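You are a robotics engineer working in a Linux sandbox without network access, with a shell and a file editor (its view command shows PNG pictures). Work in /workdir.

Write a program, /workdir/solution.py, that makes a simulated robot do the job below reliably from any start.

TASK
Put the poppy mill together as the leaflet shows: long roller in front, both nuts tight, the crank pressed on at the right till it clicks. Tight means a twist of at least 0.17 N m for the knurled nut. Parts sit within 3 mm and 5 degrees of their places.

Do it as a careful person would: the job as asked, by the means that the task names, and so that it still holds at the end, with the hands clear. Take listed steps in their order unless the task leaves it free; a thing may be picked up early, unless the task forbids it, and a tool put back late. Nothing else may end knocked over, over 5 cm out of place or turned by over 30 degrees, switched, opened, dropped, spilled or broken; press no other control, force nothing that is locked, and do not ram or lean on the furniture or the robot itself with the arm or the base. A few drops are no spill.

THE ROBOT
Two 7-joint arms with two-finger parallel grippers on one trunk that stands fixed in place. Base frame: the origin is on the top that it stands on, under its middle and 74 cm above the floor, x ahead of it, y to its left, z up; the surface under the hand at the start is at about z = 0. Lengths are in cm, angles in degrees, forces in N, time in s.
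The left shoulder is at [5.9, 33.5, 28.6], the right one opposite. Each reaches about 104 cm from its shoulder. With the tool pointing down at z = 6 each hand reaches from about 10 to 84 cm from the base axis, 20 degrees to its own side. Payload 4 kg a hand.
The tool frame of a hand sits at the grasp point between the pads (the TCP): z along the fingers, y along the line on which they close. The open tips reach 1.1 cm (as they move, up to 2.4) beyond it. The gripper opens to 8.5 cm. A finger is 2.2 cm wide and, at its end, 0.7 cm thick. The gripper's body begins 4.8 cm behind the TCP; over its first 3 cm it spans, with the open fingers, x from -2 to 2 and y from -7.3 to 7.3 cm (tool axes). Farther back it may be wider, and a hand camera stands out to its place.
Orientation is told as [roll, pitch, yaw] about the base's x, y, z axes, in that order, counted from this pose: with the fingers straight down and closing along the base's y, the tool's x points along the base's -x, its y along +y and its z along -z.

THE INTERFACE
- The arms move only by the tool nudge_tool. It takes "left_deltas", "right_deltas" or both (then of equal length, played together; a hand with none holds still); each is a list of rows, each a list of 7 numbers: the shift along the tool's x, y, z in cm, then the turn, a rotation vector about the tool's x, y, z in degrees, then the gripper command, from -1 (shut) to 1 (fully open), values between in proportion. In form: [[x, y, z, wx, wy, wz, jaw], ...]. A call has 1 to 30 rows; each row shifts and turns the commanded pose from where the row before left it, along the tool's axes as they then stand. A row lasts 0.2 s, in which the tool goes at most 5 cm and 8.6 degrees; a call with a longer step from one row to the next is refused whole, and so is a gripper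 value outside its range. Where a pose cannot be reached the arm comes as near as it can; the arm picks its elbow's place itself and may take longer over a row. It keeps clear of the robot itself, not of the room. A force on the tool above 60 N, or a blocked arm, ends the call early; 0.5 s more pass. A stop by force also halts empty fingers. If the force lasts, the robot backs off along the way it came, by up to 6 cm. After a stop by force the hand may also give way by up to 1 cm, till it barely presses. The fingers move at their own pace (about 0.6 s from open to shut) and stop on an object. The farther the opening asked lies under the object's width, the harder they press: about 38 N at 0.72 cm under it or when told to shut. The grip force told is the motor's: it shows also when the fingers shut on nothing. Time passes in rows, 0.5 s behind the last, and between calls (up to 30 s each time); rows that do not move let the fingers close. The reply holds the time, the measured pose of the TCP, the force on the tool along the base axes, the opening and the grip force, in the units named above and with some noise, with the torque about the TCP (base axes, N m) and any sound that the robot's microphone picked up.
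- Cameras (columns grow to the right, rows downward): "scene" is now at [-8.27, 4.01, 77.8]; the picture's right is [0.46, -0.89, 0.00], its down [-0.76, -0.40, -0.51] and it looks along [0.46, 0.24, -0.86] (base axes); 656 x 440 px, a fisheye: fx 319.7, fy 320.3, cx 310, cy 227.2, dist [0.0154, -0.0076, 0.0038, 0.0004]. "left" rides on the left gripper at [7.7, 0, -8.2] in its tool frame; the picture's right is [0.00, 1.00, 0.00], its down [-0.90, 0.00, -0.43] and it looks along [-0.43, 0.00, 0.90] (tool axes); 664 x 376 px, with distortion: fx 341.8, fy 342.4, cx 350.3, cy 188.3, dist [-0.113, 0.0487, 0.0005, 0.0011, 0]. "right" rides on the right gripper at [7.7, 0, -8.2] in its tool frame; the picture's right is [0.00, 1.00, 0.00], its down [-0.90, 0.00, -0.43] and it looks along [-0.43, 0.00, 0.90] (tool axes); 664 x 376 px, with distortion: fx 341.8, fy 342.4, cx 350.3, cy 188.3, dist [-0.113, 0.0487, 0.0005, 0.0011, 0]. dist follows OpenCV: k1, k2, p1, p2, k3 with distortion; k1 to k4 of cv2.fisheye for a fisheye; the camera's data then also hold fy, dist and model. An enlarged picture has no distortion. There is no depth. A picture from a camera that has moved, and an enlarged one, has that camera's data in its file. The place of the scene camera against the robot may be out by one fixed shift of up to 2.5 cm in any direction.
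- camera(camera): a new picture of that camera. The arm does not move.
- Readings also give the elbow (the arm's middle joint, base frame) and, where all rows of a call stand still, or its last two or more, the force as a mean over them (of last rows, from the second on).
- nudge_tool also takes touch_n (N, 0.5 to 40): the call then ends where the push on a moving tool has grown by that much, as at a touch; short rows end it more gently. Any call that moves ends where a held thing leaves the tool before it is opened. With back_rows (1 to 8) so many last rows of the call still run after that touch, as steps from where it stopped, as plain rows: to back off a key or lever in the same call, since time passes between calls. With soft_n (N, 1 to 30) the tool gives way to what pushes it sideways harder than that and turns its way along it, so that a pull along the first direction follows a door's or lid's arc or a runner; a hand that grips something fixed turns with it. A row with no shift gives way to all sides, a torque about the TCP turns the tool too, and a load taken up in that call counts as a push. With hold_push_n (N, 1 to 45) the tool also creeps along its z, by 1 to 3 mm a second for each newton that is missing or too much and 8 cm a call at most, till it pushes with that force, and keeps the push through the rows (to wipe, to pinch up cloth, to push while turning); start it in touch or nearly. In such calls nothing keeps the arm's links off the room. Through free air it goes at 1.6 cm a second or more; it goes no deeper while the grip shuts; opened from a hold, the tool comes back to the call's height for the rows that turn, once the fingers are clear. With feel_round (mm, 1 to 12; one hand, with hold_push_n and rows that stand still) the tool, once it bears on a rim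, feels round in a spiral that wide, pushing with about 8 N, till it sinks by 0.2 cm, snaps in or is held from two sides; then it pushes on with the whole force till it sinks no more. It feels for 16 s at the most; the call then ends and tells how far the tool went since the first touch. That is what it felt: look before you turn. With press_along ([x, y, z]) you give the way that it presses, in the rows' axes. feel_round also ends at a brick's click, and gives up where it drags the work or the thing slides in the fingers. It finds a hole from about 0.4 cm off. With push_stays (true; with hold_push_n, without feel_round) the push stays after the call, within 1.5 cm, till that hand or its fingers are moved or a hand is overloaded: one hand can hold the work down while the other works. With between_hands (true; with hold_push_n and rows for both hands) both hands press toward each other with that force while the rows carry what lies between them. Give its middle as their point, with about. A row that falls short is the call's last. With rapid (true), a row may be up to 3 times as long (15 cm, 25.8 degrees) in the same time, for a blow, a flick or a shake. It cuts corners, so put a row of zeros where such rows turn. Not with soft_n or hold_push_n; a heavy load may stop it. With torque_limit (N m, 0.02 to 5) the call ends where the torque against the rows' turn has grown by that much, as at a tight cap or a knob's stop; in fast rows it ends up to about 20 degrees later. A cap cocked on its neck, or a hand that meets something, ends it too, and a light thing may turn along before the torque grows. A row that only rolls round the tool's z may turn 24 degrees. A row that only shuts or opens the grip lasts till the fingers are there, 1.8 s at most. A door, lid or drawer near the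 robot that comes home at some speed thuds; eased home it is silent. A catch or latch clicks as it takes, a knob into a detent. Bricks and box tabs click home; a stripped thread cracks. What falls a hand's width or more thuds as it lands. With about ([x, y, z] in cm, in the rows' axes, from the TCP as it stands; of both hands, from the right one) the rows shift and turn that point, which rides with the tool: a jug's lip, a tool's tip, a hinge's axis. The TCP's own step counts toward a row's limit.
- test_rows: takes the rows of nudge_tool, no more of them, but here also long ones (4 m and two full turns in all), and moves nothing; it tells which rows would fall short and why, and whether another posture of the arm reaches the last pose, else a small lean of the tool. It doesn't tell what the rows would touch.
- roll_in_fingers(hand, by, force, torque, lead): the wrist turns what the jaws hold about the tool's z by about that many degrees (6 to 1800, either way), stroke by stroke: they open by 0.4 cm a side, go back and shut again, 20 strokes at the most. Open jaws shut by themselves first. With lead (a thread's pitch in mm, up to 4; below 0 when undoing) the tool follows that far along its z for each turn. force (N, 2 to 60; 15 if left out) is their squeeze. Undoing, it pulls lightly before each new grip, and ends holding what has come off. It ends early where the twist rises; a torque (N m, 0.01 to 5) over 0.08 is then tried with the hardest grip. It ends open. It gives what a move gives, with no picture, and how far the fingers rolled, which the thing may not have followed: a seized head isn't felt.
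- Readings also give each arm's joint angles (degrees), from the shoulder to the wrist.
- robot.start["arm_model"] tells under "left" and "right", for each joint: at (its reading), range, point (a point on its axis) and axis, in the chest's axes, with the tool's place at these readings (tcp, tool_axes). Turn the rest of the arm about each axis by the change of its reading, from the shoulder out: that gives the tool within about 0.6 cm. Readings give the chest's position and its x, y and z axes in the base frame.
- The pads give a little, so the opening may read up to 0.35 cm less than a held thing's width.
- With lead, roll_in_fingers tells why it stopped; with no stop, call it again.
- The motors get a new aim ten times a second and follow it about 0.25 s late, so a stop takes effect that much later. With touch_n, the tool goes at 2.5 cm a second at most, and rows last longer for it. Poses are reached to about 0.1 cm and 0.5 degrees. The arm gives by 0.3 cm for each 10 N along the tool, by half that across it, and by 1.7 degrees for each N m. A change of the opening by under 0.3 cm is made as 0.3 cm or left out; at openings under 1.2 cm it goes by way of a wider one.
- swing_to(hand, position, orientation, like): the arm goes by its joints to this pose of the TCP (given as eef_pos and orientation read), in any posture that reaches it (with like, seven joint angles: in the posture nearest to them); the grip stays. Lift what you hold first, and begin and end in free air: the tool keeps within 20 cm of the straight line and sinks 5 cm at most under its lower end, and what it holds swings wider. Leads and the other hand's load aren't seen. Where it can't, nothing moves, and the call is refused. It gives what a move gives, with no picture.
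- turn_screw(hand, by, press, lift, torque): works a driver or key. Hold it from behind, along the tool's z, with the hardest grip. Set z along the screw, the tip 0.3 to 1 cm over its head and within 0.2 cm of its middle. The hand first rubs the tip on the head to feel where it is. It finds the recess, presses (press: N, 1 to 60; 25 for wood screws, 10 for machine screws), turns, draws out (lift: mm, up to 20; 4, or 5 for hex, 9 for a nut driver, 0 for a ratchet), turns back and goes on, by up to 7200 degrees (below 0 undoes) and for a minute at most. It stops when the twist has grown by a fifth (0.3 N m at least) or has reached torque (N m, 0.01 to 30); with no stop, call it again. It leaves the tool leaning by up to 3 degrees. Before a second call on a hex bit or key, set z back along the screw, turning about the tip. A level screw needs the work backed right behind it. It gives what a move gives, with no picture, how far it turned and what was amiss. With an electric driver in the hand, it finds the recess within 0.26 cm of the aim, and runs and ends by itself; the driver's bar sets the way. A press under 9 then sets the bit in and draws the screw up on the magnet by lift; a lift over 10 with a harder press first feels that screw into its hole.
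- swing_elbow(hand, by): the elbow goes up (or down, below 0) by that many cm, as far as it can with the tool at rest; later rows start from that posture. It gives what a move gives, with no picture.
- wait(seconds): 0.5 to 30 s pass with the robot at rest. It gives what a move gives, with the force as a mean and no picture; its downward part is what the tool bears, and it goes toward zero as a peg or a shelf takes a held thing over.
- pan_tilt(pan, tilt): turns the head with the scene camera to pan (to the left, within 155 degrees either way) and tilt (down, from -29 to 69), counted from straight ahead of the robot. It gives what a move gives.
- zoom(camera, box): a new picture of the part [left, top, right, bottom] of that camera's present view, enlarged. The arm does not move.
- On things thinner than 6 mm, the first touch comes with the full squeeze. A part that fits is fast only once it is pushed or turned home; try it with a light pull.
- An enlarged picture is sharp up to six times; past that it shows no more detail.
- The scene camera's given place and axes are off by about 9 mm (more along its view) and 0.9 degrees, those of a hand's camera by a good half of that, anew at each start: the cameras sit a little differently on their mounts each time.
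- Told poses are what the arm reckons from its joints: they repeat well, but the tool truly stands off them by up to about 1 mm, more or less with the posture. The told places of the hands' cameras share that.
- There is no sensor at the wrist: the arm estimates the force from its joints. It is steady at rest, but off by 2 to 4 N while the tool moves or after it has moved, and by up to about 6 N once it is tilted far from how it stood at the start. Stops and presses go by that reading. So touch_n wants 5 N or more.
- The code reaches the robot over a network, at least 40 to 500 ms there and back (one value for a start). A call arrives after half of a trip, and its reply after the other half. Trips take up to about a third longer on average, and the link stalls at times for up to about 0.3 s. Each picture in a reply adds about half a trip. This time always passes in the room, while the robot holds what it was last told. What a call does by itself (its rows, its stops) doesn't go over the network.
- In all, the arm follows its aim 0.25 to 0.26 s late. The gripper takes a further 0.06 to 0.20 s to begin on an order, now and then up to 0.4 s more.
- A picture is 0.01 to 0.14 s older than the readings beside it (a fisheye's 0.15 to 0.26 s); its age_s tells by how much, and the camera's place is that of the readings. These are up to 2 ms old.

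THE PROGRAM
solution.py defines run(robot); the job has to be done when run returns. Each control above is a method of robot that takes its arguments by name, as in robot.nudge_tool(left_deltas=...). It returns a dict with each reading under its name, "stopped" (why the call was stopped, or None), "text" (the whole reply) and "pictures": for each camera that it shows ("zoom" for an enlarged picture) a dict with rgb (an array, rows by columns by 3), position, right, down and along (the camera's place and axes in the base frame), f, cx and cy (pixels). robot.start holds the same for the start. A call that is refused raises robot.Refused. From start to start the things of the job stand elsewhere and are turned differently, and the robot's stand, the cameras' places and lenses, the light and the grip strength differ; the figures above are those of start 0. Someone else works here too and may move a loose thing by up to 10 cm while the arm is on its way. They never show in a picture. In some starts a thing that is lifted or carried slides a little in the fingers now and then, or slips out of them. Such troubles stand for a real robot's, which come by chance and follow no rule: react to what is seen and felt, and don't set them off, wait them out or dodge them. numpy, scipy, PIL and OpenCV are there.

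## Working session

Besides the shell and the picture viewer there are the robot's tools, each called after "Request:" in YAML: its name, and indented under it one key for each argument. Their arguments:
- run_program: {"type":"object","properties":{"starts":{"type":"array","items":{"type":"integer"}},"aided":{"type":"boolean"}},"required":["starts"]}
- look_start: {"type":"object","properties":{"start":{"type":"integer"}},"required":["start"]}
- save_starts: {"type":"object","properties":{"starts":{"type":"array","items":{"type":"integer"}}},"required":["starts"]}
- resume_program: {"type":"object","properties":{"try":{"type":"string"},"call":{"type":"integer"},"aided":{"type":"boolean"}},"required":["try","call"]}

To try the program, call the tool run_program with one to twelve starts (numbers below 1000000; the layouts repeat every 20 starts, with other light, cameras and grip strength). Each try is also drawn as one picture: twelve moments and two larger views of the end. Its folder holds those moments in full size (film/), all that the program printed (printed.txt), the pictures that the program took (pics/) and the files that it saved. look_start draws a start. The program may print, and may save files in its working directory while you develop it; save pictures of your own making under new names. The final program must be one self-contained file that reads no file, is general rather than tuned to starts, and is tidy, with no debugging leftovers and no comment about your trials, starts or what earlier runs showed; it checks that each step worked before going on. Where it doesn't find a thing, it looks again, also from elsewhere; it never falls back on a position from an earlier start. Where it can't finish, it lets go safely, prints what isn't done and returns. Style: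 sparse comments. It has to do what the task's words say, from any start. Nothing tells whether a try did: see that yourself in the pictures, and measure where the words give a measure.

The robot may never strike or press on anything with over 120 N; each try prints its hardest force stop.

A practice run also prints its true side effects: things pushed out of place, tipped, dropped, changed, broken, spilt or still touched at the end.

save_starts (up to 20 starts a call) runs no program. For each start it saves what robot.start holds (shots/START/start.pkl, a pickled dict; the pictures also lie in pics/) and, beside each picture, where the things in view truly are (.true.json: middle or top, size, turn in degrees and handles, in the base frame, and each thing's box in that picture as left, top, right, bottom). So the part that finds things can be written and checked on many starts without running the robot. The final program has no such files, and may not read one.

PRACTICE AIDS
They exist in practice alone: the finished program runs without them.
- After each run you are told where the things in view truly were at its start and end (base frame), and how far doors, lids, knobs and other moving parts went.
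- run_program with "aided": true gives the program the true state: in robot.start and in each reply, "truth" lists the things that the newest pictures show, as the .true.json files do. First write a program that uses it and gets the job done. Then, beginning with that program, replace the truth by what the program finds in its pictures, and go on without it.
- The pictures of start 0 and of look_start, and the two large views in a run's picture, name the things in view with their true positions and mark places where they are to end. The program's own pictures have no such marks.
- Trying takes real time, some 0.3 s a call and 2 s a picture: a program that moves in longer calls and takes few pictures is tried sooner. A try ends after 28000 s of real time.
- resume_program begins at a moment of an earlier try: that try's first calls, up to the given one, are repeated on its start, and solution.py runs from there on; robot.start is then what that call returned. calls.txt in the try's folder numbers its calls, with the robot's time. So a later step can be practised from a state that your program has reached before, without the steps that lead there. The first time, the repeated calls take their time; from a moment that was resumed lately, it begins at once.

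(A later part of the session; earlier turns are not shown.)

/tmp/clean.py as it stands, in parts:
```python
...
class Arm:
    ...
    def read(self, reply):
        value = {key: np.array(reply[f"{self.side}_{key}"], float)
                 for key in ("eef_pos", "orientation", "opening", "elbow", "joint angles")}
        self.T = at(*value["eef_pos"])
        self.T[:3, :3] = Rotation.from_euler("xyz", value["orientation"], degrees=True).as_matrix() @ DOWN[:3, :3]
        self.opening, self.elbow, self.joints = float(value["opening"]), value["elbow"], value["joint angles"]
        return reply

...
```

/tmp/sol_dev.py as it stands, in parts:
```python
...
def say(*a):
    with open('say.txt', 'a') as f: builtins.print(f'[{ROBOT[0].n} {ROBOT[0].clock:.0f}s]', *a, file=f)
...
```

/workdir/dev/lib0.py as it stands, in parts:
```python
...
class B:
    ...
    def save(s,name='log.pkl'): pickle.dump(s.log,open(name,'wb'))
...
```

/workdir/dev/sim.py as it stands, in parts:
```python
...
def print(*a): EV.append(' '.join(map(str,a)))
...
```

View /workdir/runs/050_start703/film.png

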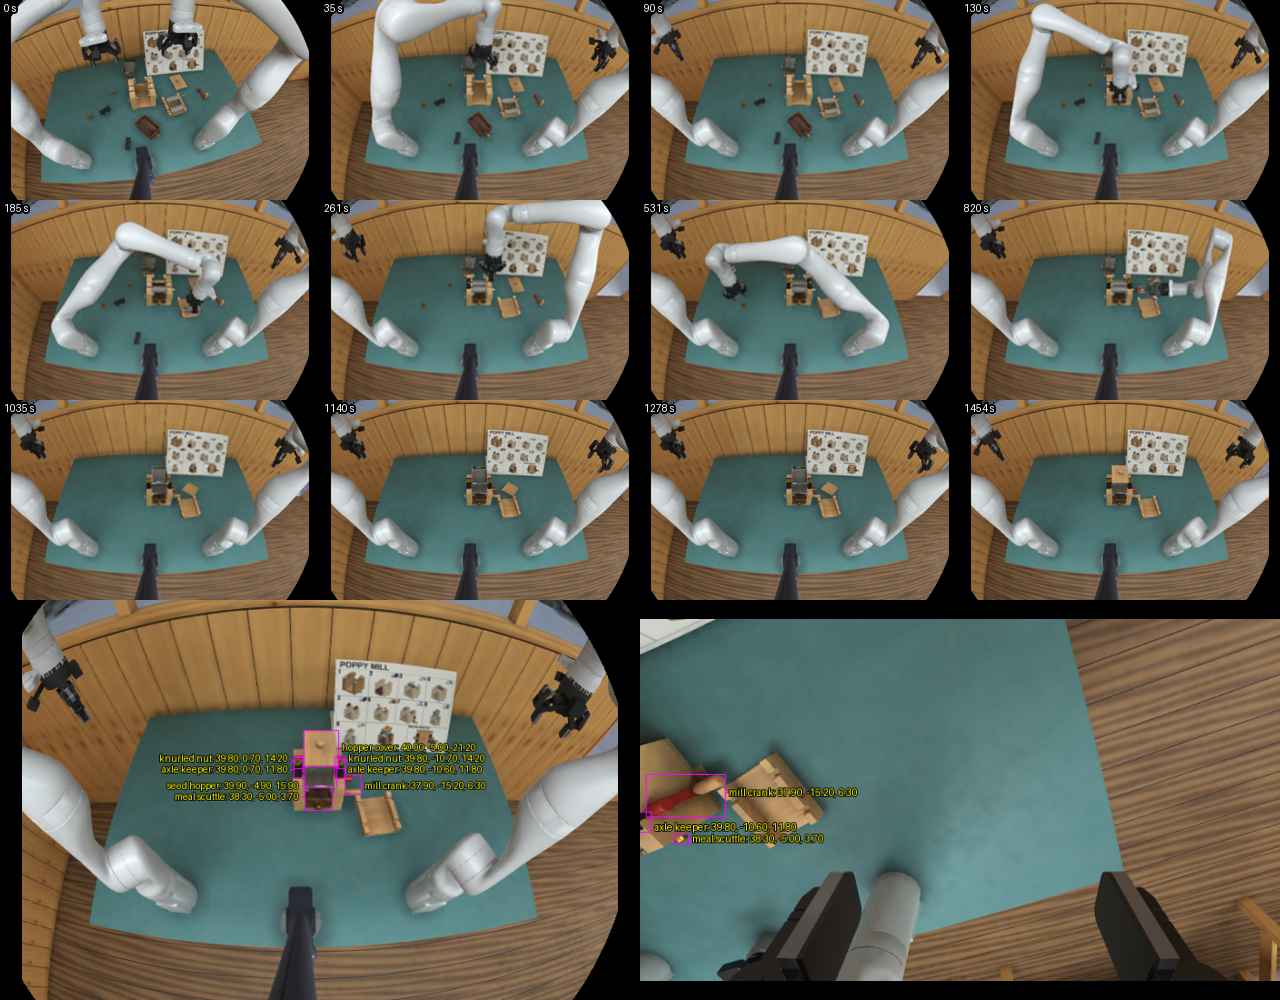

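```bash
cd /workdir/runs/050_start703; ls pics | grep png | wc -l; ls pics | grep png | tr '\n' ' '; python3 - <<'E'
from PIL import Image
import glob
fs=sorted(glob.glob('pics/*.png'))
W=Image.new('RGB',(4*400,4*227))
sel=[f for f in fs if int(f.split('/')[1][:3]) in (545,548,551,554,572,575,578,581,591,596,603,613,629,632,639,648)]
for k,f in enumerate(sel):
    W.paste(Image.open(f).resize((400,227)),(k%4*400,k//4*227))
W.save('/tmp/m703.png')
E
```

```text
161
000_left.png 000_right.png 000_scene.png 007_scene.png 008_zoom.png 009_zoom.png 010_zoom.png 011_zoom.png 012_zoom.png 013_zoom.png 021_zoom.png 025_zoom.png 028_zoom.png 032_zoom.png 040_zoom.png 044_zoom.png 048_zoom.png 051_zoom.png 060_zoom.png 063_zoom.png 067_zoom.png 076_zoom.png 088_zoom.png 094_zoom.png 105_zoom.png 113_zoom.png 119_zoom.png 130_zoom.png 137_zoom.png 142_zoom.png 153_zoom.png 160_zoom.png 166_zoom.png 175_zoom.png 182_zoom.png 188_zoom.png 199_zoom.png 203_zoom.png 207_zoom.png 212_zoom.png 216_zoom.png 220_zoom.png 224_zoom.png 227_zoom.png 235_zoom.png 245_zoom.png 249_zoom.png 252_zoom.png 256_zoom.png 260_zoom.png 265_zoom.png 268_zoom.png 272_zoom.png 276_zoom.png 288_zoom.png 295_zoom.png 302_zoom.png 314_zoom.png 319_zoom.png 322_zoom.png 332_zoom.png 344_zoom.png 355_zoom.png 360_zoom.png 370_zoom.png 376_zoom.png 381_zoom.png 394_scene.png 395_zoom.png 396_zoom.png 397_zoom.png 398_zoom.png 399_zoom.png 400_zoom.png 403_zoom.png 406_zoom.png 409_zoom.png 412_zoom.png 426_scene.png 427_zoom.png 428_zoom.png 429_zoom.png 430_zoom.png 431_zoom.png 432_zoom.png 435_zoom.png 438_zoom.png 441_zoom.png 444_zoom.png 453_scene.png 454_zoom.png 455_zoom.png 456_zoom.png 457_zoom.png 458_zoom.png 459_zoom.png 462_zoom.png 465_zoom.png 468_zoom.png 473_zoom.png 482_scene.png 483_zoom.png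 484_zoom.png 485_zoom.png 486_zoom.png 487_zoom.png 488_zoom.png 491_zoom.png 494_zoom.png 497_zoom.png 500_zoom.png 509_scene.png 510_zoom.png 511_zoom.png 512_zoom.png 513_zoom.png 514_zoom.png 515_zoom.png 518_zoom.png 521_zoom.png 524_zoom.png 527_zoom.png 536_scene.png 537_zoom.png 538_zoom.png 539_zoom.png 540_zoom.png 541_zoom.png 542_zoom.png 545_zoom.png 548_zoom.png 551_zoom.png 554_zoom.png 563_scene.png 564_zoom.png 565_zoom.png 566_zoom.png 567_zoom.png 568_zoom.png 569_zoom.png 572_zoom.png 575_zoom.png 578_zoom.png 581_zoom.png 591_zoom.png 596_zoom.png 603_zoom.png 613_zoom.png 620_scene.png 621_zoom.png 622_zoom.png 623_zoom.png 624_zoom.png 625_zoom.png 626_zoom.png 629_zoom.png 632_zoom.png 636_zoom.png 639_zoom.png 648_zoom.png 655_zoom.png 
```

View /tmp/m703.png

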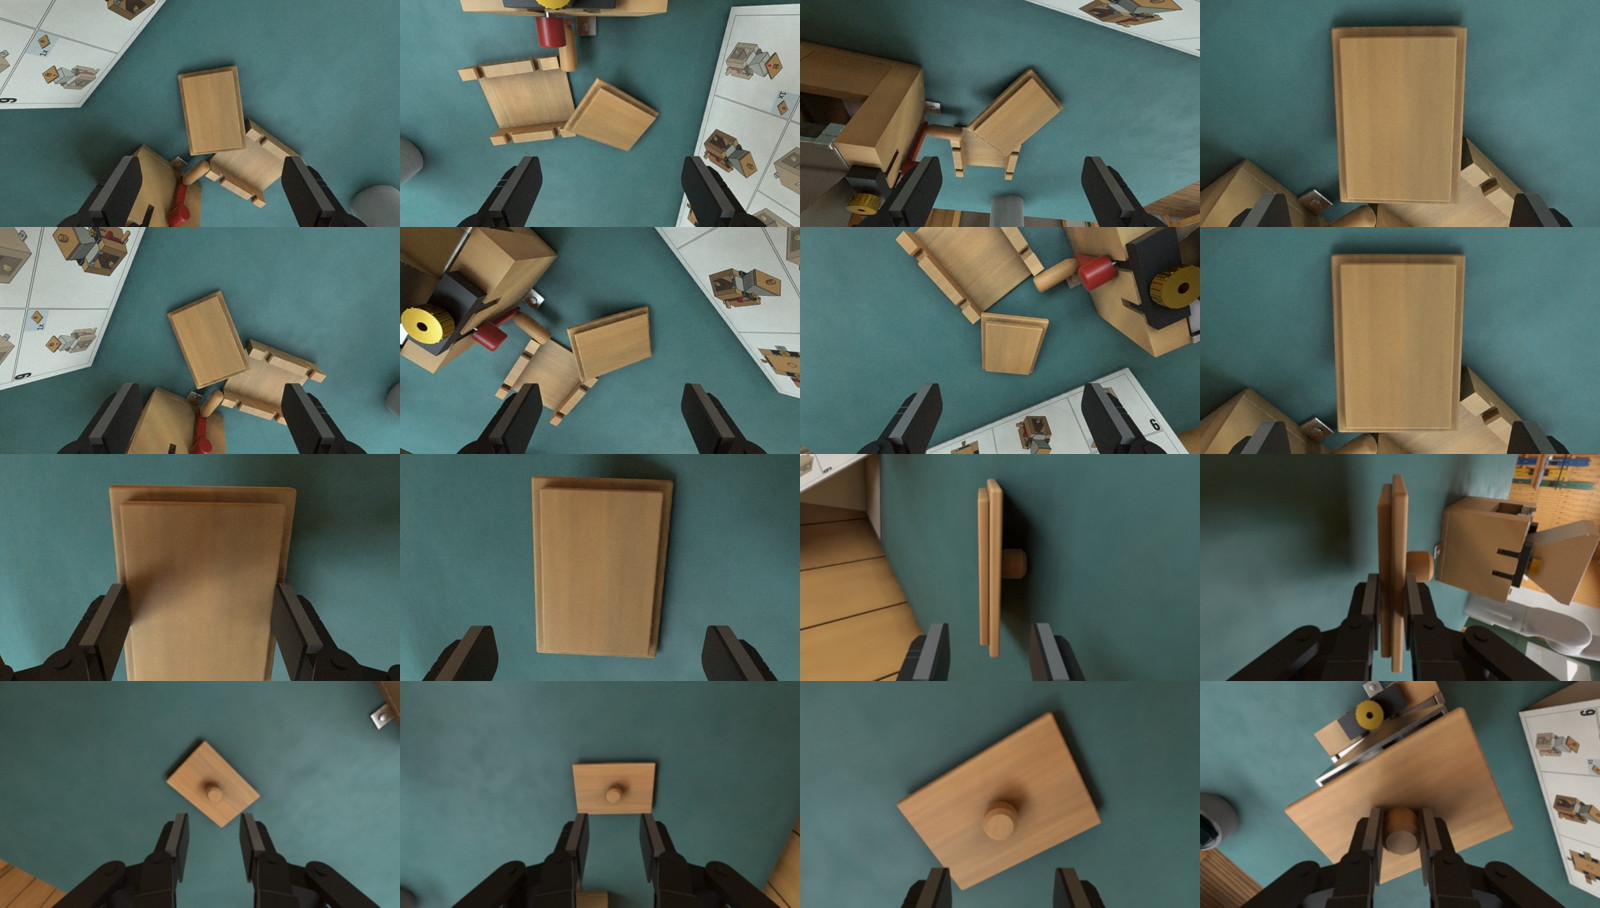

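```bash
cd /workdir; cat > solution.py <<'E'
def run(robot):
    print({k:v for k,v in robot.start.items() if k not in ('pictures','arm_model','text')})
    for c in ('left','right'): robot.camera(camera=c)
E
```

```text
(no output)
```

Request:
resume_program:
  try: "050_start703"
  call: 401

```text
start 703: the program ran to its end; ended at 1080 s after 2 calls; force stops 0; side effects: w hopper lid is still touched; picture: runs/051_start703/film.png
truly, at the start (base frame, cm): meal scuttle middle [18.9, -5.6, 2.5], turned -53.0 degrees; long roller middle [34.8, -23.6, 2.8], turned 8.0 degrees; short roller middle [27.5, -23.2, 2.8], turned 8.0 degrees; axle keeper middle [12.1, 6.9, 1.6], turned 78.0 degrees; axle keeper middle [34.2, 18.4, 1.6], turned 27.0 degrees; seed hopper middle [61.2, 0.8, 4.3], turned 79.0 degrees; hopper cover middle [48.0, -30.3, 1.8], turned 100.0 degrees; knurled nut middle [47.7, 13.4, 0.8], turned -140.0 degrees; knurled nut middle [32.7, 29.0, 0.8], turned 40.0 degrees; mill crank middle [36.0, -43.5, 2.9], turned -164.0 degrees; roller rest middle [31.1, -22.7, 1.6], turned -82.0 degrees
truly, at the end (base frame, cm): meal scuttle middle [38.3, -5.0, 3.7], turned -90.0 degrees; axle keeper middle [39.8, -10.6, 11.8], turned 90.0 degrees; axle keeper middle [39.8, 0.7, 11.8], turned 90.0 degrees; seed hopper middle [39.9, -4.9, 15.9], turned 90.0 degrees; hopper cover middle [42.9, -25.3, 1.9], turned -125.0 degrees; knurled nut middle [39.8, 0.7, 14.2], turned -160.0 degrees; knurled nut middle [39.8, -10.7, 14.2], turned 17.0 degrees; mill crank middle [37.9, -15.2, 6.3], turned 180.0 degrees; roller rest middle [31.0, -22.7, 1.6], turned -82.0 degrees; leaflet middle [66.6, -32.1, 13.3], turned -91.0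 degrees
{'stopped': None, 'clock': 1078.6, 'left_eef_pos': [38.43, 53.13, 41.15], 'left_orientation': [0.1, 0.2, 166.6], 'left_ft_force': [-1.1, 0.4, 0.9], 'left_mean force': [-1.09, 0.49, 0.8], 'left_moment': [-0.2, -0.04, 0.07], 'left_opening': 3.58, 'left_finger_force': 0.0, 'left_joint angles': [-27.3, 9.1, 6.1, 77.3, -1.2, 93.6, 46.6], 'left_elbow': [11.71, 36.6, 70.11], 'right_eef_pos': [43.24, -25.88, 4.53], 'right_orientation': [-0.1, -8.5, 144.9], 'right_ft_force': [-0.3, 0.8, 0.9], 'right_mean force': [-0.31, 0.9, 0.91], 'right_moment': [-0.09, -0.01, -0.02], 'right_opening': 7.55, 'right_finger_force': 38.8, 'right_joint angles': [-1.0, 37.6, -9.9, 112.3, 0.4, 36.8, -42.6], 'right_elbow': [31.49, -34.0, 62.0], "right joints allow a turn about the tool's z of": [190.0, -280.0], 'chest position': [-0.02, -0.0, 28.58], 'chest axes': [[1.0, 0.0, 0.0], [0.0, 1.0, 0.0], [0.0, 0.0, 1.0]], 'head pan, tilt': [0.1, 62.1]}
```

```bash
cd /workdir; cp /tmp/clean_049.py solution.py
```

```text
(no output)
```

```bash
cd /workdir/runs/050_start705; cat printed.txt; awk '$2>900' calls.txt | grep -v test_rows | awk '{printf "%s:%s:%s ", $1,$2,$4}' | fold -w 220; echo; ls pics | grep png | tail -75 | tr '\n' ' '
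```

```text
scuttle: the scuttle slipped out of the fingers
scuttle: the scuttle slipped out of the fingers
left nut: the nut 1 slipped out of the fingers
crank: the left arm met something
crank: the crank isn't where it was
crank: the crank slipped out of the fingers
The poppy mill is put together.
320:907.6:roll_in_fingers 321:908.7:nudge_tool 322:908.8:zoom 323:910.8:nudge_tool 325:945.6:nudge_tool 326:948.3:swing_to 328:952.3:nudge_tool 329:956.2:nudge_tool 330:956.3:zoom 332:957.5:nudge_tool 333:960.5:nudge_too
l 334:961.7:nudge_tool 335:963.1:nudge_tool 337:965.9:nudge_tool 338:969.1:nudge_tool 339:971.9:nudge_tool 340:972.0:zoom 341:973.2:nudge_tool 342:976.0:nudge_tool 343:977.2:nudge_tool 344:979.0:nudge_tool 345:979.1:zoom
 347:983.0:nudge_tool 348:983.0:zoom 350:984.2:nudge_tool 351:987.2:nudge_tool 352:988.9:nudge_tool 353:990.3:nudge_tool 355:992.5:nudge_tool 356:995.7:nudge_tool 357:997.3:nudge_tool 358:997.4:zoom 360:998.9:nudge_tool 
361:1005.8:nudge_tool 362:1008.8:nudge_tool 363:1011.8:nudge_tool 364:1014.8:nudge_tool 365:1017.0:nudge_tool 366:1018.0:nudge_tool 367:1020.0:nudge_tool 368:1024.6:wait 369:1024.7:zoom 370:1029.2:nudge_tool 372:1030.5:n
udge_tool 373:1033.9:nudge_tool 374:1036.9:nudge_tool 375:1039.9:nudge_tool 376:1042.8:nudge_tool 377:1045.9:nudge_tool 378:1049.3:nudge_tool 379:1051.3:nudge_tool 381:1053.1:nudge_tool 382:1059.4:nudge_tool 384:1062.9:n
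udge_tool 385:1063.0:zoom 387:1066.8:nudge_tool 388:1067.0:camera 389:1067.1:zoom 390:1067.2:zoom 391:1067.4:zoom 392:1067.5:zoom 393:1067.7:zoom 394:1067.8:zoom 396:1073.2:nudge_tool 397:1073.3:zoom 399:1076.7:nudge_too
l 400:1076.8:zoom 402:1080.4:nudge_tool 404:1086.3:nudge_tool 405:1086.3:zoom 407:1122.1:nudge_tool 409:1126.0:nudge_tool 410:1126.1:zoom 412:1127.3:nudge_tool 413:1130.3:nudge_tool 414:1131.3:nudge_tool 415:1132.7:nudge
_tool 417:1136.6:nudge_tool 418:1138.8:nudge_tool 419:1141.6:nudge_tool 420:1141.7:zoom 421:1143.1:nudge_tool 422:1145.3:nudge_tool 423:1146.3:nudge_tool 424:1148.1:nudge_tool 425:1148.2:zoom 427:1151.8:nudge_tool 428:11
51.9:zoom 430:1153.1:nudge_tool 431:1156.1:nudge_tool 432:1157.3:nudge_tool 433:1158.7:nudge_tool 435:1160.1:nudge_tool 436:1160.9:nudge_tool 437:1162.7:nudge_tool 439:1165.2:nudge_tool 440:1169.1:swing_to 441:1169.2:cam
era 442:1169.3:zoom 443:1169.5:zoom 444:1169.7:zoom 445:1169.8:zoom 446:1170.0:zoom 447:1170.1:zoom 449:1173.5:nudge_tool 450:1173.5:zoom 452:1177.2:nudge_tool 453:1177.3:zoom 455:1183.2:nudge_tool 456:1183.3:zoom 458:11
93.4:nudge_tool 459:1193.5:zoom 461:1194.8:nudge_tool 462:1197.8:nudge_tool 463:1199.5:nudge_tool 464:1200.8:nudge_tool 466:1204.3:nudge_tool 467:1204.4:zoom 469:1205.9:nudge_tool 470:1212.5:nudge_tool 471:1215.5:nudge_t
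ool 472:1218.5:nudge_tool 473:1221.5:nudge_tool 474:1223.7:nudge_tool 475:1225.1:nudge_tool 476:1227.3:nudge_tool 477:1231.9:wait 478:1232.0:zoom 479:1236.2:nudge_tool 481:1237.5:nudge_tool 482:1243.5:nudge_tool 483:1246
.7:nudge_tool 484:1249.7:nudge_tool 485:1252.9:nudge_tool 486:1255.1:nudge_tool 487:1256.5:nudge_tool 488:1258.3:nudge_tool 489:1258.4:zoom 491:1261.3:nudge_tool 492:1263.6:nudge_tool 493:1264.8:nudge_tool 494:1264.9:zoo
m 496:1266.2:nudge_tool 497:1269.1:nudge_tool 498:1270.8:nudge_tool 499:1272.4:nudge_tool 501:1274.6:nudge_tool 502:1277.0:nudge_tool 503:1278.2:nudge_tool 504:1278.3:zoom 506:1279.9:nudge_tool 507:1286.5:nudge_tool 508:
1287.5:nudge_tool 509:1289.3:nudge_tool 510:1289.4:zoom 512:1292.9:nudge_tool 513:1294.5:nudge_tool 514:1294.5:zoom 516:1295.7:nudge_tool 517:1298.7:nudge_tool 518:1300.4:nudge_tool 519:1301.8:nudge_tool 521:1303.3:nudge
_tool 522:1305.9:nudge_tool 523:1307.1:nudge_tool 524:1307.2:zoom 526:1308.2:nudge_tool 527:1314.2:nudge_tool 528:1315.5:nudge_tool 529:1316.8:nudge_tool 530:1318.6:nudge_tool 531:1318.7:zoom 533:1324.0:nudge_tool 534:13
27.6:swing_to 
222_zoom.png 231_zoom.png 238_zoom.png 241_zoom.png 250_zoom.png 257_zoom.png 261_zoom.png 272_scene.png 273_zoom.png 274_zoom.png 275_zoom.png 276_zoom.png 277_zoom.png 278_zoom.png 281_zoom.png 284_zoom.png 287_zoom.png 290_zoom.png 300_zoom.png 304_zoom.png 307_zoom.png 311_zoom.png 315_zoom.png 319_zoom.png 322_zoom.png 326_zoom.png 332_zoom.png 342_zoom.png 346_zoom.png 349_zoom.png 353_zoom.png 357_zoom.png 362_zoom.png 366_zoom.png 375_zoom.png 385_zoom.png 390_zoom.png 393_zoom.png 404_zoom.png 415_zoom.png 432_zoom.png 435_scene.png 436_zoom.png 437_zoom.png 438_zoom.png 439_zoom.png 440_zoom.png 441_zoom.png 444_zoom.png 447_zoom.png 452_zoom.png 458_zoom.png 468_zoom.png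 473_zoom.png 476_zoom.png 489_scene.png 490_zoom.png 491_zoom.png 492_zoom.png 493_zoom.png 494_zoom.png 495_zoom.png 498_zoom.png 501_zoom.png 504_zoom.png 507_zoom.png 515_zoom.png 527_zoom.png 538_zoom.png 543_zoom.png 553_zoom.png 559_zoom.png 563_zoom.png 574_zoom.png 581_zoom.png 
```

View /workdir/runs/050_start705/film.png

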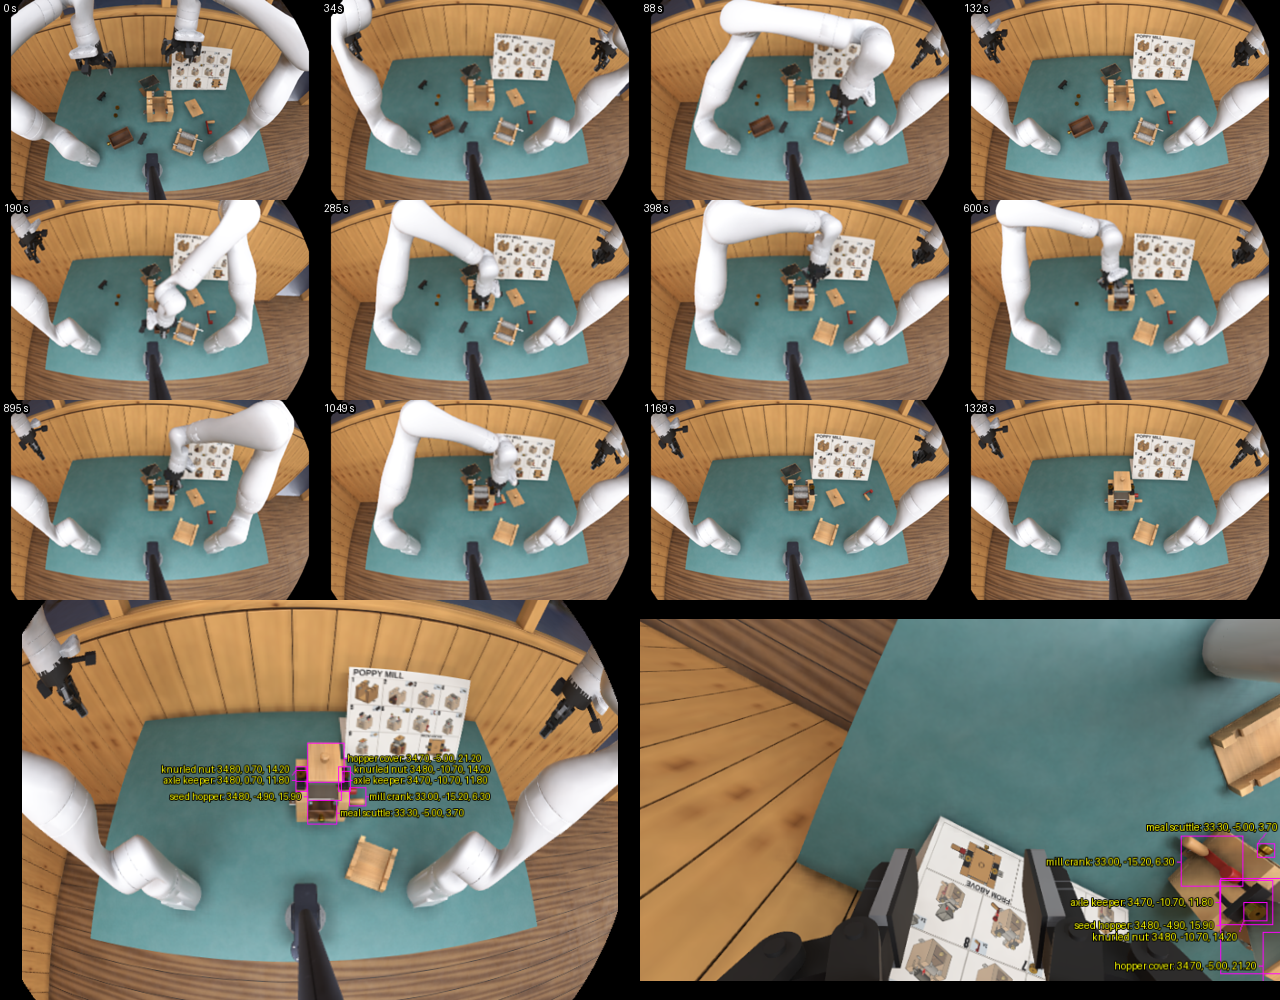

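```bash
cd /workdir; cat > solution.py <<'E'
import numpy as np
def run(robot):
    def show(r):
        print({k:r.get(k) for k in ('clock','stopped','heard','left_eef_pos','left_orientation','left_ft_force','left_moment','left_opening','left_elbow','left_joint angles')})
    show(robot.start)
    print(robot.start['text'][:1500])
    robot.camera(camera='left')
    robot.pan_tilt(pan=-15,tilt=62)
    robot.zoom(camera='scene',box=[250,130,450,265])
E
python3 - <<'E'
from PIL import Image
import glob
W=Image.new('RGB',(3*530,2*300))
for k,n in enumerate((404,415,432,515,527,538)):
    W.paste(Image.open(f'/workdir/runs/050_start705/pics/{n}_zoom.png').resize((530,300)),(k%3*530,k//3*300))
W.save('/tmp/m705.png')
E
```

```text
(no output)
```

Request:
resume_program:
  try: "050_start705"
  call: 378

```text
start 705: the program ran to its end; ended at 1051 s after 3 calls; force stops 0; side effects: none; picture: runs/052_start705/film.png
truly, at the start (base frame, cm): meal scuttle middle [17.1, 17.6, 2.5], turned -153.0 degrees; long roller middle [17.1, -21.4, 2.8], turned -24.0 degrees; short roller middle [11.1, -17.2, 2.8], turned -24.0 degrees; axle keeper middle [17.2, 4.8, 1.6], turned -118.0 degrees; axle keeper middle [45.9, 31.7, 1.6], turned -124.0 degrees; seed hopper middle [51.8, 0.3, 4.3], turned -151.0 degrees; hopper cover middle [36.4, -27.4, 1.8], turned 109.0 degrees; knurled nut middle [32.4, 21.0, 0.8], turned 55.0 degrees; knurled nut middle [37.7, 20.4, 0.8], turned -114.0 degrees; mill crank middle [22.8, -36.4, 1.1], turned 0.0 degrees
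truly, at the end (base frame, cm): meal scuttle middle [33.3, -5.0, 3.7], turned -90.0 degrees; long roller middle [33.0, -6.3, 9.6], turned 0.0 degrees; short roller middle [36.7, -5.0, 9.6], turned -180.0 degrees; axle keeper middle [34.8, 0.7, 11.8], turned -90.0 degrees; axle keeper middle [34.7, -10.7, 11.8], turned -90.0 degrees; seed hopper middle [51.8, 0.3, 4.3], turned -151.0 degrees; hopper cover middle [36.4, -27.4, 1.8], turned 109.0 degrees; knurled nut middle [34.8, -10.7, 14.2], turned 23.0 degrees; knurled nut middle [34.8, 0.7, 14.2], turned -152.0 degrees; mill crank middle [34.7, -16.3, 1.1], turned -76.0 degrees; roller rest middle [14.3, -18.6, 1.6], turned -114.0 degrees; leaflet middle [60.7, -35.0, 13.3], turned -90.0 degrees
{'clock': 1049.3, 'stopped': 'stopped in row 12 (left hand): the arm was blocked (hand on something outside); the commanded pose is now the measured one', 'heard': None, 'left_eef_pos': [32.89, -13.29, 12.39], 'left_orientation': [-2.5, 3.3, 87.6], 'left_ft_force': [-0.2, -1.1, 2.2], 'left_moment': [0.02, 0.02, 0.02], 'left_opening': 0.0, 'left_elbow': [25.11, 13.77, 60.79], 'left_joint angles': [46.4, 40.4, -22.7, 87.4, 19.3, 51.9, 17.2]}
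clock: 1049.3
left_eef_pos: [32.89, -13.29, 12.39]
left_orientation: [-2.5, 3.3, 87.6]
left_ft_force: [-0.2, -1.1, 2.2]
left_mean force: [1.98, -34.34, 6.02]
left_moment: [0.02, 0.02, 0.02]
left_opening: 0.0
left_finger_force: 35.0
left_joint angles: [46.4, 40.4, -22.7, 87.4, 19.3, 51.9, 17.2]
left_elbow: [25.11, 13.77, 60.79]
right_eef_pos: [33.15, -59.8, 40.87]
right_orientation: [0.0, -0.2, 50.9]
right_ft_force: [-1.8, -1.1, -1.0]
right_mean force: [-0.29, -0.97, -1.68]
right_moment: [0.19, -0.05, 0.02]
right_opening: 3.69
right_finger_force: 0.0
right_joint angles: [-48.8, 9.4, -4.7, 77.5, 0.6, 93.2, -84.9]
right_elbow: [10.1, -38.51, 70.1]
left joints allow a turn about the tool's z of: [190.0, -250.0]
chest position: [-0.01, 0.0, 28.58]
chest axes: [[1.0, 0.0001, 0.0], [-0.0001, 1.0, 0.0], [0.0, 0.0, 1.0]]
head pan, tilt: [0.0, 62.0]
stops so far: 1
stopped in row 12 (left hand): the arm was blocked (hand on something outside); the commanded pose is now the measured one
```

```bash
cd /workdir; cp solution.py /tmp/probe.py; cp /tmp/clean_049.py solution.py; ls runs | tail -2; ls runs/$(ls runs | tail -1)/pics
```

```text
051_start703
052_start705
428_left.json
428_left.png
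430_zoom.json
430_zoom.png
```

View /tmp/m705.png

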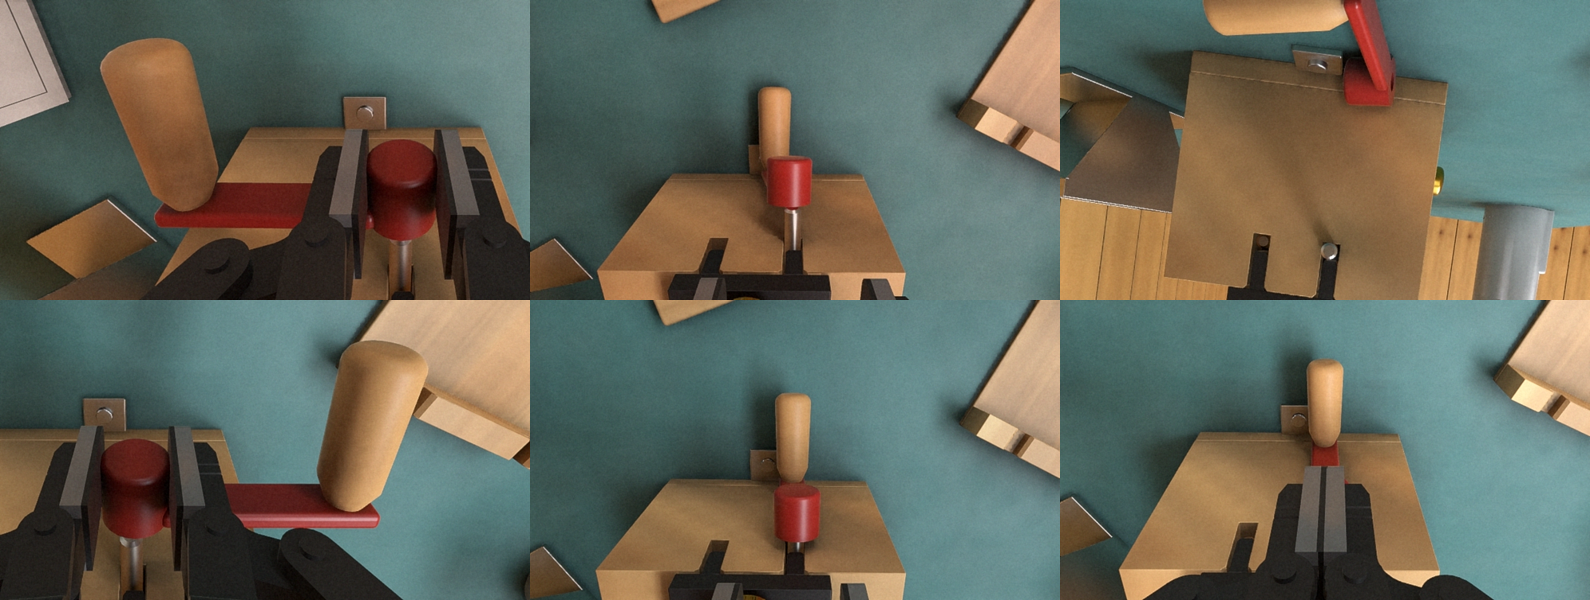

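```bash
cd /workdir; cat dev/hooks.py dev/main.py; ls runs/*/log.txt | wc -l; f=$(ls runs/04[0-5]*/log.txt | tail -1); echo $f; grep -n -A14 "wait" $f | cut -c1-260 | head -40; grep -n -i crank $(dirname $f)/say.txt | head
```

```text
# ================= development hooks
import pickle, time, os
np.set_printoptions(precision=2, suppress=True, linewidth=200)
class Counting:
    def __init__(s, robot, n=0): s._r, s.n, s.start, s.Refused, s.clock = robot, n, robot.start, robot.Refused, 0; s.last=None
    def __getattr__(s, k):
        f = getattr(s._r, k)
        def call(**kw):
            s.n += 1
            r = f(**kw)
            s.clock = r.get('clock', s.clock); s.last = r
            if 'truth' in r: s.truth = r['truth']
            if k == 'test_rows' and any('fall short' in q for q in r): LOG.append((s.n, k, {}, r['text']))
            if k not in ('zoom', 'camera', 'test_rows'):
                LOG.append((s.n, k, {a: b for a, b in kw.items() if 'deltas' not in a}, r['text']))
                st = r.get('stopped') or ''
                if st and 'as much as was asked' not in st and 'torque asked' not in st or r.get('heard'): say('   >', k, st[:110], r.get('heard'))
            return r
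        return call
LOG, VIEWS, ROBOT = [], [], [None]
import builtins
def say(*a):
    with open('say.txt', 'a') as f: builtins.print(f'[{ROBOT[0].n} {ROBOT[0].clock:.0f}s]', *a, file=f)
def print(*a):
    say('PRINT', *a); builtins.print(f'[{ROBOT[0].n}]', *a, flush=True)
def six(T): return np.r_[T[:3, 3], turn_of(T)]
def overlay(view, objs, hiders=()):
    im = np.ascontiguousarray(view.rgb[:, :, ::-1]).copy()
    for k, (sh, T) in enumerate(objs):
        P, _ = view.edge_spots(sh, T, list(hiders), sh.radius / 40)
        for u in view.project(apply(T, P)): im[int(round(u[1])), int(round(u[0]))] = (255, 255, 0)
    return im if view.tool is None else np.ascontiguousarray(im[::-1, ::-1])
_match = match
def match(view, shape, T, others):
    r = _match(view, shape, T, others)
    name = ([n for n, k in KINDS.items() if k.shape is shape] + ['stub'])[0]
    import inspect as _i
    who = _i.stack()[1].function
    if who not in ('find', 'settle', 'find_again'):
        if name == 'crank' and who == 'measure' and r[0] < 0.5: return r
        say('  match', who, name, np.round(r[:2], 2))
        if view.tool is not None:
            cv2.imwrite(f'o{ROBOT[0].n:03d}_{name.replace(" ", "_")}.jpg', overlay(view, [(shape, T)], others))
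    return r
_find = find
def find(view, kind, lies, area, others, spread=ON_TABLE):
    r = _find(view, kind, lies, area, others, spread)
    name = [n for n, k in KINDS.items() if k is kind][0]
    say('  find', view.camera.name, name, round(r[0], 2), None if r[1] is None else six(r[1]))
    if r[1] is not None and view.tool is not None: cv2.imwrite(f'o{ROBOT[0].n:03d}_find_{name.replace(" ", "_")}.jpg', overlay(view, [(kind.shape, r[1])], others))
    return r
_picture = Arm.picture
def picture(self, points=None):
    v = _picture(self, points)
    VIEWS.append(dict(n=ROBOT[0].n, rgb=cv2.imencode('.png', v.rgb)[1], f=v.f, centre=v.centre, told=v.told, tool=v.tool, fix=self.camera.fix.T.copy(), side=self.side, opening=self.opening, table=v.table, held=self.held, hold=self.hold, places=dict(JOB[0].places)))
    return v
Arm.picture = picture
JOB = [None]
_head = Bench.head_view
def head_view(self):
    v = _head(self)
    VIEWS.append(dict(n=ROBOT[0].n, rgb=cv2.imencode('.png', v.rgb)[1], f=v.f, centre=v.centre, told=v.told, tool=None, fix=self.head.fix.T.copy(), side='scene', table=v.table, places=dict(self.places), arms=[(a.T, a.elbow, a.opening) for a in self.arms]))
    return v
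Bench.head_view = head_view
_look_round = Bench.look_round
def look_round(self, point, *skip):
    self._looks = _look_round(self, point, *skip); say('  looks', len(self._looks), 'at', point)
    return self._looks
Bench.look_round = look_round
_cand = Bench.candidates
def candidates(self, looks, name, point):
    fallen = name in self.upset
    t0 = time.process_time(); r = _cand(self, looks, name, point); top = sorted(r, key=lambda f: -f[0])
    shown = []
    for f in top:
        if len(shown) < 3 and all(max(apart(f[3], g[3])) > 8 for g in shown): shown.append(f); say('  cand', name, fallen, np.round(f[:3], 2), six(f[3]), f'{time.process_time() - t0:.1f}s')
    if top: cv2.imwrite(f'o{ROBOT[0].n:03d}_seek{int(fallen)}.jpg', np.hstack([overlay(v, [(PARTS[name].shape, top[0][3])], h) for v, h in looks]))
    return r
Bench.candidates = candidates
def finish_logs():
    with open('log.txt', 'w') as f:
        for n, k, kw, t in LOG: f.write(f'--- {n} {k} {kw}\n{t}\n')
    import resource; say('MEM', resource.getrusage(resource.RUSAGE_SELF).ru_maxrss >> 10, 'CPU', round(time.process_time()))
    pickle.dump(VIEWS, open('views.pkl', 'wb'))
import traceback
_persist = Job.persist
def persist(self, *a):
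    try: return _persist(self, *a)
    except Trouble: raise
    except Exception: print(traceback.format_exc()); raise
Job.persist = persist


def _wrap(cls, name, before=None, after=None):
    f = getattr(cls, name)
    def g(self, *a, **k):
        t0 = time.process_time()
        if before: before(self, *a, **k)
        r = f(self, *a, **k)
        if after: after(self, r, time.process_time() - t0, *a, **k)
        return r
    setattr(cls, name, g)
def _plan(self, p, dt, name, *a, **k):
    if 'here' in k: return
    name = p.name if p else name
    if p is None: say('choose', name, 'NONE', k, f'{dt:.1f}s'); return
    A, B = self.places[name] @ p.grip if name in self.places else p.arm.T, p.poses[-1] @ p.grip
    say('choose', name, p.arm.side, 'w', p.width, 'open', p.opening, 'pick', A[:3, 3], f'tilt {tilt_of(A):.0f} roll {p.arm.posture(A)[2]:.0f} play {p.arm.posture(A)[3]:.0f}',
        'put', B[:3, 3], f'tilt {tilt_of(B):.0f} roll {p.arm.posture(B)[2]:.0f} play {p.arm.posture(B)[3]:.0f}', f'{dt:.1f}s')
_wrap(Planner, 'choose', after=_plan)
_wrap(Arm, 'feel', after=lambda s, r, dt, T, *a, **k: say('  feel short', round(r, 2), 'err', six(inv(T) @ s.T), 'F', ROBOT[0].last[s.side + '_ft_force']))
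_wrap(Arm, 'set_jaws', after=lambda s, r, dt, o: say('  jaws', o, s.opening, 'F', ROBOT[0].last[s.side + '_ft_force']))
_wrap(Handler, 'sight', before=lambda s, arm, *a: setattr(s, '_h', arm.hold), after=lambda s, r, dt, arm, *a: say('  sight hold', (arm.hold - s._h)[:3, 3], turn_of(arm.hold @ inv(s._h))))
_wrap(Handler, 'locate', after=lambda s, r, dt, arm, view, anchor: (match(view, PARTS[anchor].shape, r, s.hiders(arm, anchor)), say('  anchor', six(inv(s.places[anchor]) @ r))))
_wrap(Handler, 'check', after=lambda s, r, dt, arm, name, *a: say('CHECK', name, six(r)))
_wrap(Handler, 'make_way', before=lambda s, name, *a: say('MAKE WAY', name))
_wrap(Job, 'attempt', before=lambda s, step: snapshot(s))
_wrap(Job, 'slide_in', after=lambda s, r, dt, arm, t: r or print('caught', arm.held))
_wrap(Arm, 'straighten', before=lambda s: setattr(s, '_e', s.joints), after=lambda s, r, dt: s._e is s.joints or say('  straighten', s.side, s._e, s.joints))
_wrap(Bench, 'find_again', before=lambda s: say('FIND AGAIN'))
_wrap(Arm, 'roll', after=lambda s, r, dt, by, tq: say('  roll', round(by), tq, r, ROBOT[0].last.get('fingers rolled'), 'z', s.T[2, 3]))
_wrap(Arm, 'press', before=lambda s, *a: setattr(s, '_t', s.T), after=lambda s, r, dt, way, f: print('PRESS', r, LOG[-2][2]['hold_push_n'], np.round(LOG[-2][2]['press_along'], 1), 'went', round(way @ (s.T - s._t)[:3, 3], 2)))
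_wrap(Bench, 'inspect', before=lambda s, arm, n: setattr(s, '_p', s.places[n]), after=lambda s, r, dt, arm, n: say('  inspect', n, six(s.places[n]), 'moved', np.round(apart(s._p, s.places[n]), 2)))
_wrap(Bench, 'travel', after=lambda s, r, dt, arm, goal: say('  travel', arm.side, r, goal[:3, 3], 'err', six(inv(goal) @ arm.T), 'elbow off', round(float(np.linalg.norm(arm.elbow - arm.posture(arm.T)[0]))), [round(v) for v in ROBOT[0].last.get(arm.side + '_joint angles', [])[:3]], f'{dt:.1f}s'))
def snapshot(job):
    arms = [{k: v for k, v in a.__dict__.items() if k != 'robot'} for a in job.arms]
    flat = lambda c: dict(T=c.fix.T, table=c.table)
    for a in arms: a['camera'] = flat(a['camera'])
    d = {k: v for k, v in job.__dict__.items() if k not in ('robot', 'arms', 'head', 'trunk') and k[0] != '_'}
    pickle.dump((d, arms, flat(job.head)), open(f'state{ROBOT[0].n}.pkl', 'wb'))
def restore(robot, path):
    d, arms, head = pickle.load(open(path, 'rb'))
    start0 = pickle.load(open(os.path.dirname(path) + '/start.pkl', 'rb'))
    now, robot.start = robot.start, start0
    job = Job(robot); job.__dict__.update(d); job.upset = d.get('handled', job.upset); pickle.dump(start0, open('start.pkl', 'wb'))
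    job.head.fix.T, job.head.table = head['T'], head['table']
    for a, s in zip(job.arms, arms):
        c = s.pop('camera'); a.__dict__.update(s); a.camera.fix.T, a.camera.table = c['T'], c['table']
    return job
_run = run
def run(robot):
    ROBOT[0] = robot = Counting(robot, int(RESUME.split('state')[-1][:-4]) if RESUME else 0)
    try:
        if RESUME:
            job = JOB[0] = restore(robot, '/workdir/runs/' + RESUME)
            try:
                for step in STEPS[len(job.fitted):UPTO]: job.fit(step)
                print('END')
            except Trouble as e: print('TROUBLE', e)
            job.finish()
        else:
            pickle.dump(dict(robot.start), open('start.pkl', 'wb'))
            del STEPS[len(STEPS) if UPTO is None else UPTO:]
            _run(robot)
        snapshot(JOB[0])
    finally: finish_logs()
_wrap(Job, '__init__', before=lambda s, r: JOB.__setitem__(0, s))
_wrap(Job, 'fit', before=lambda s, step: say('==== STEP', step.title))
_wrap(Handler, 'lay_down', before=lambda s, p: print('LAY', p.name, p.poses[-1][:2, 3].round(), [k for k, L in enumerate(PARTS[p.name].on_table) if np.allclose(L[2], p.way.poses[-1][2])]))
_wrap(Arm, 'raise_elbow', before=lambda s: setattr(s, '_e', s.joints), after=lambda s, r, dt: r and say('  raise elbow', s.side, s._e, s.joints))
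_mis = misplacement
def misplacement(name, T, place):
    r = _mis(name, T, place)
    if name == 'nut': say('  NUT SET', (inv(place) @ T)[:3, 3], np.round(r, 2))
    return r
124
runs/045_start535/log.txt
4059:--- 299 wait {'seconds': 4}
4060-clock: 875.4
4061-left_eef_pos: [32.98, 59.74, 41.17]
4062-left_orientation: [0.0, -0.1, 143.5]
4063-left_ft_force: [-0.9, 0.2, 0.4]
4064-left_mean force: [-0.83, 0.32, 0.29]
4065-left_moment: [0.41, 0.04, -0.02]
4066-left_opening: 3.8
4067-left_finger_force: 0.0
4068-left_joint angles: [-47.1, 9.2, -2.7, 77.2, 0.5, 93.7, 80.9]
4069-left_elbow: [10.11, 38.18, 70.12]
4070-right_eef_pos: [30.8, -14.21, 14.22]
4071-right_orientation: [-40.1, 37.3, -116.4]
4072-right_ft_force: [-1.7, 1.7, 1.8]
4073-right_mean force: [-1.68, 1.67, 1.88]
25:[41 50s]   find scene crank 0.84 [ 20.06 -36.5   -0.02   0.     0.   178.67]
388:[275 826s] ==== STEP crank
389:[275 826s] choose crank right w 2.2 open 4.4 pick [ 21.19 -36.33   2.97] tilt 45 roll 179 play 36 put [ 28.59 -10.23  10.58] tilt 52 roll 51 play 24 0.2s
393:[281 840s]   match inspect crank [0.67 1.  ]
394:[281 840s]   inspect crank [ 19.87 -36.34  -0.02   0.08  -0.05 178.66] moved [0.16 0.08]
398:[291 854s]   match measure crank [0.76 0.61]
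406:[300 875s]   match measure crank [0.65 0.89]
407:[300 875s]   match measure crank [0.65 0.89]
410:[300 875s] CHECK crank [ -1.94  -7.27   9.46  69.27  68.57 -69.59]
```

```bash
cd /workdir; python3 - <<'E'
import glob,re
for f in sorted(glob.glob('runs/0[234]*/say.txt')):
    L=open(f).read().split('\n')
    try: a=next(i for i,l in enumerate(L) if 'STEP crank' in l)
    except StopIteration: continue
    b=next((i for i,l in enumerate(L) if 'STEP hopper' in l),len(L))
    out=[]
    for l in L[a:b]:
        if 'PRESS' in l: out.append(l.split('PRINT ')[1])
        elif 'CHECK crank' in l:
            v=l.split('CHECK crank')[1].strip(' []').split(); out.append(f'out {-float(v[1])-7.35:.2f}')
        elif 'PRINT' in l and 'LAY' not in l: out.append('!'+l.split('PRINT ')[1][:50])
        elif 'feel short' in l and out and out[-1].startswith('out'): out.append('feel '+l.split('feel short')[1].split()[0])
    if any('False' in o for o in out): print(f.split('/')[1],' | '.join(out))
E
```

```text
Traceback (most recent call last):
  File "<stdin>", line 9, in <module>
IndexError: list index out of range
```

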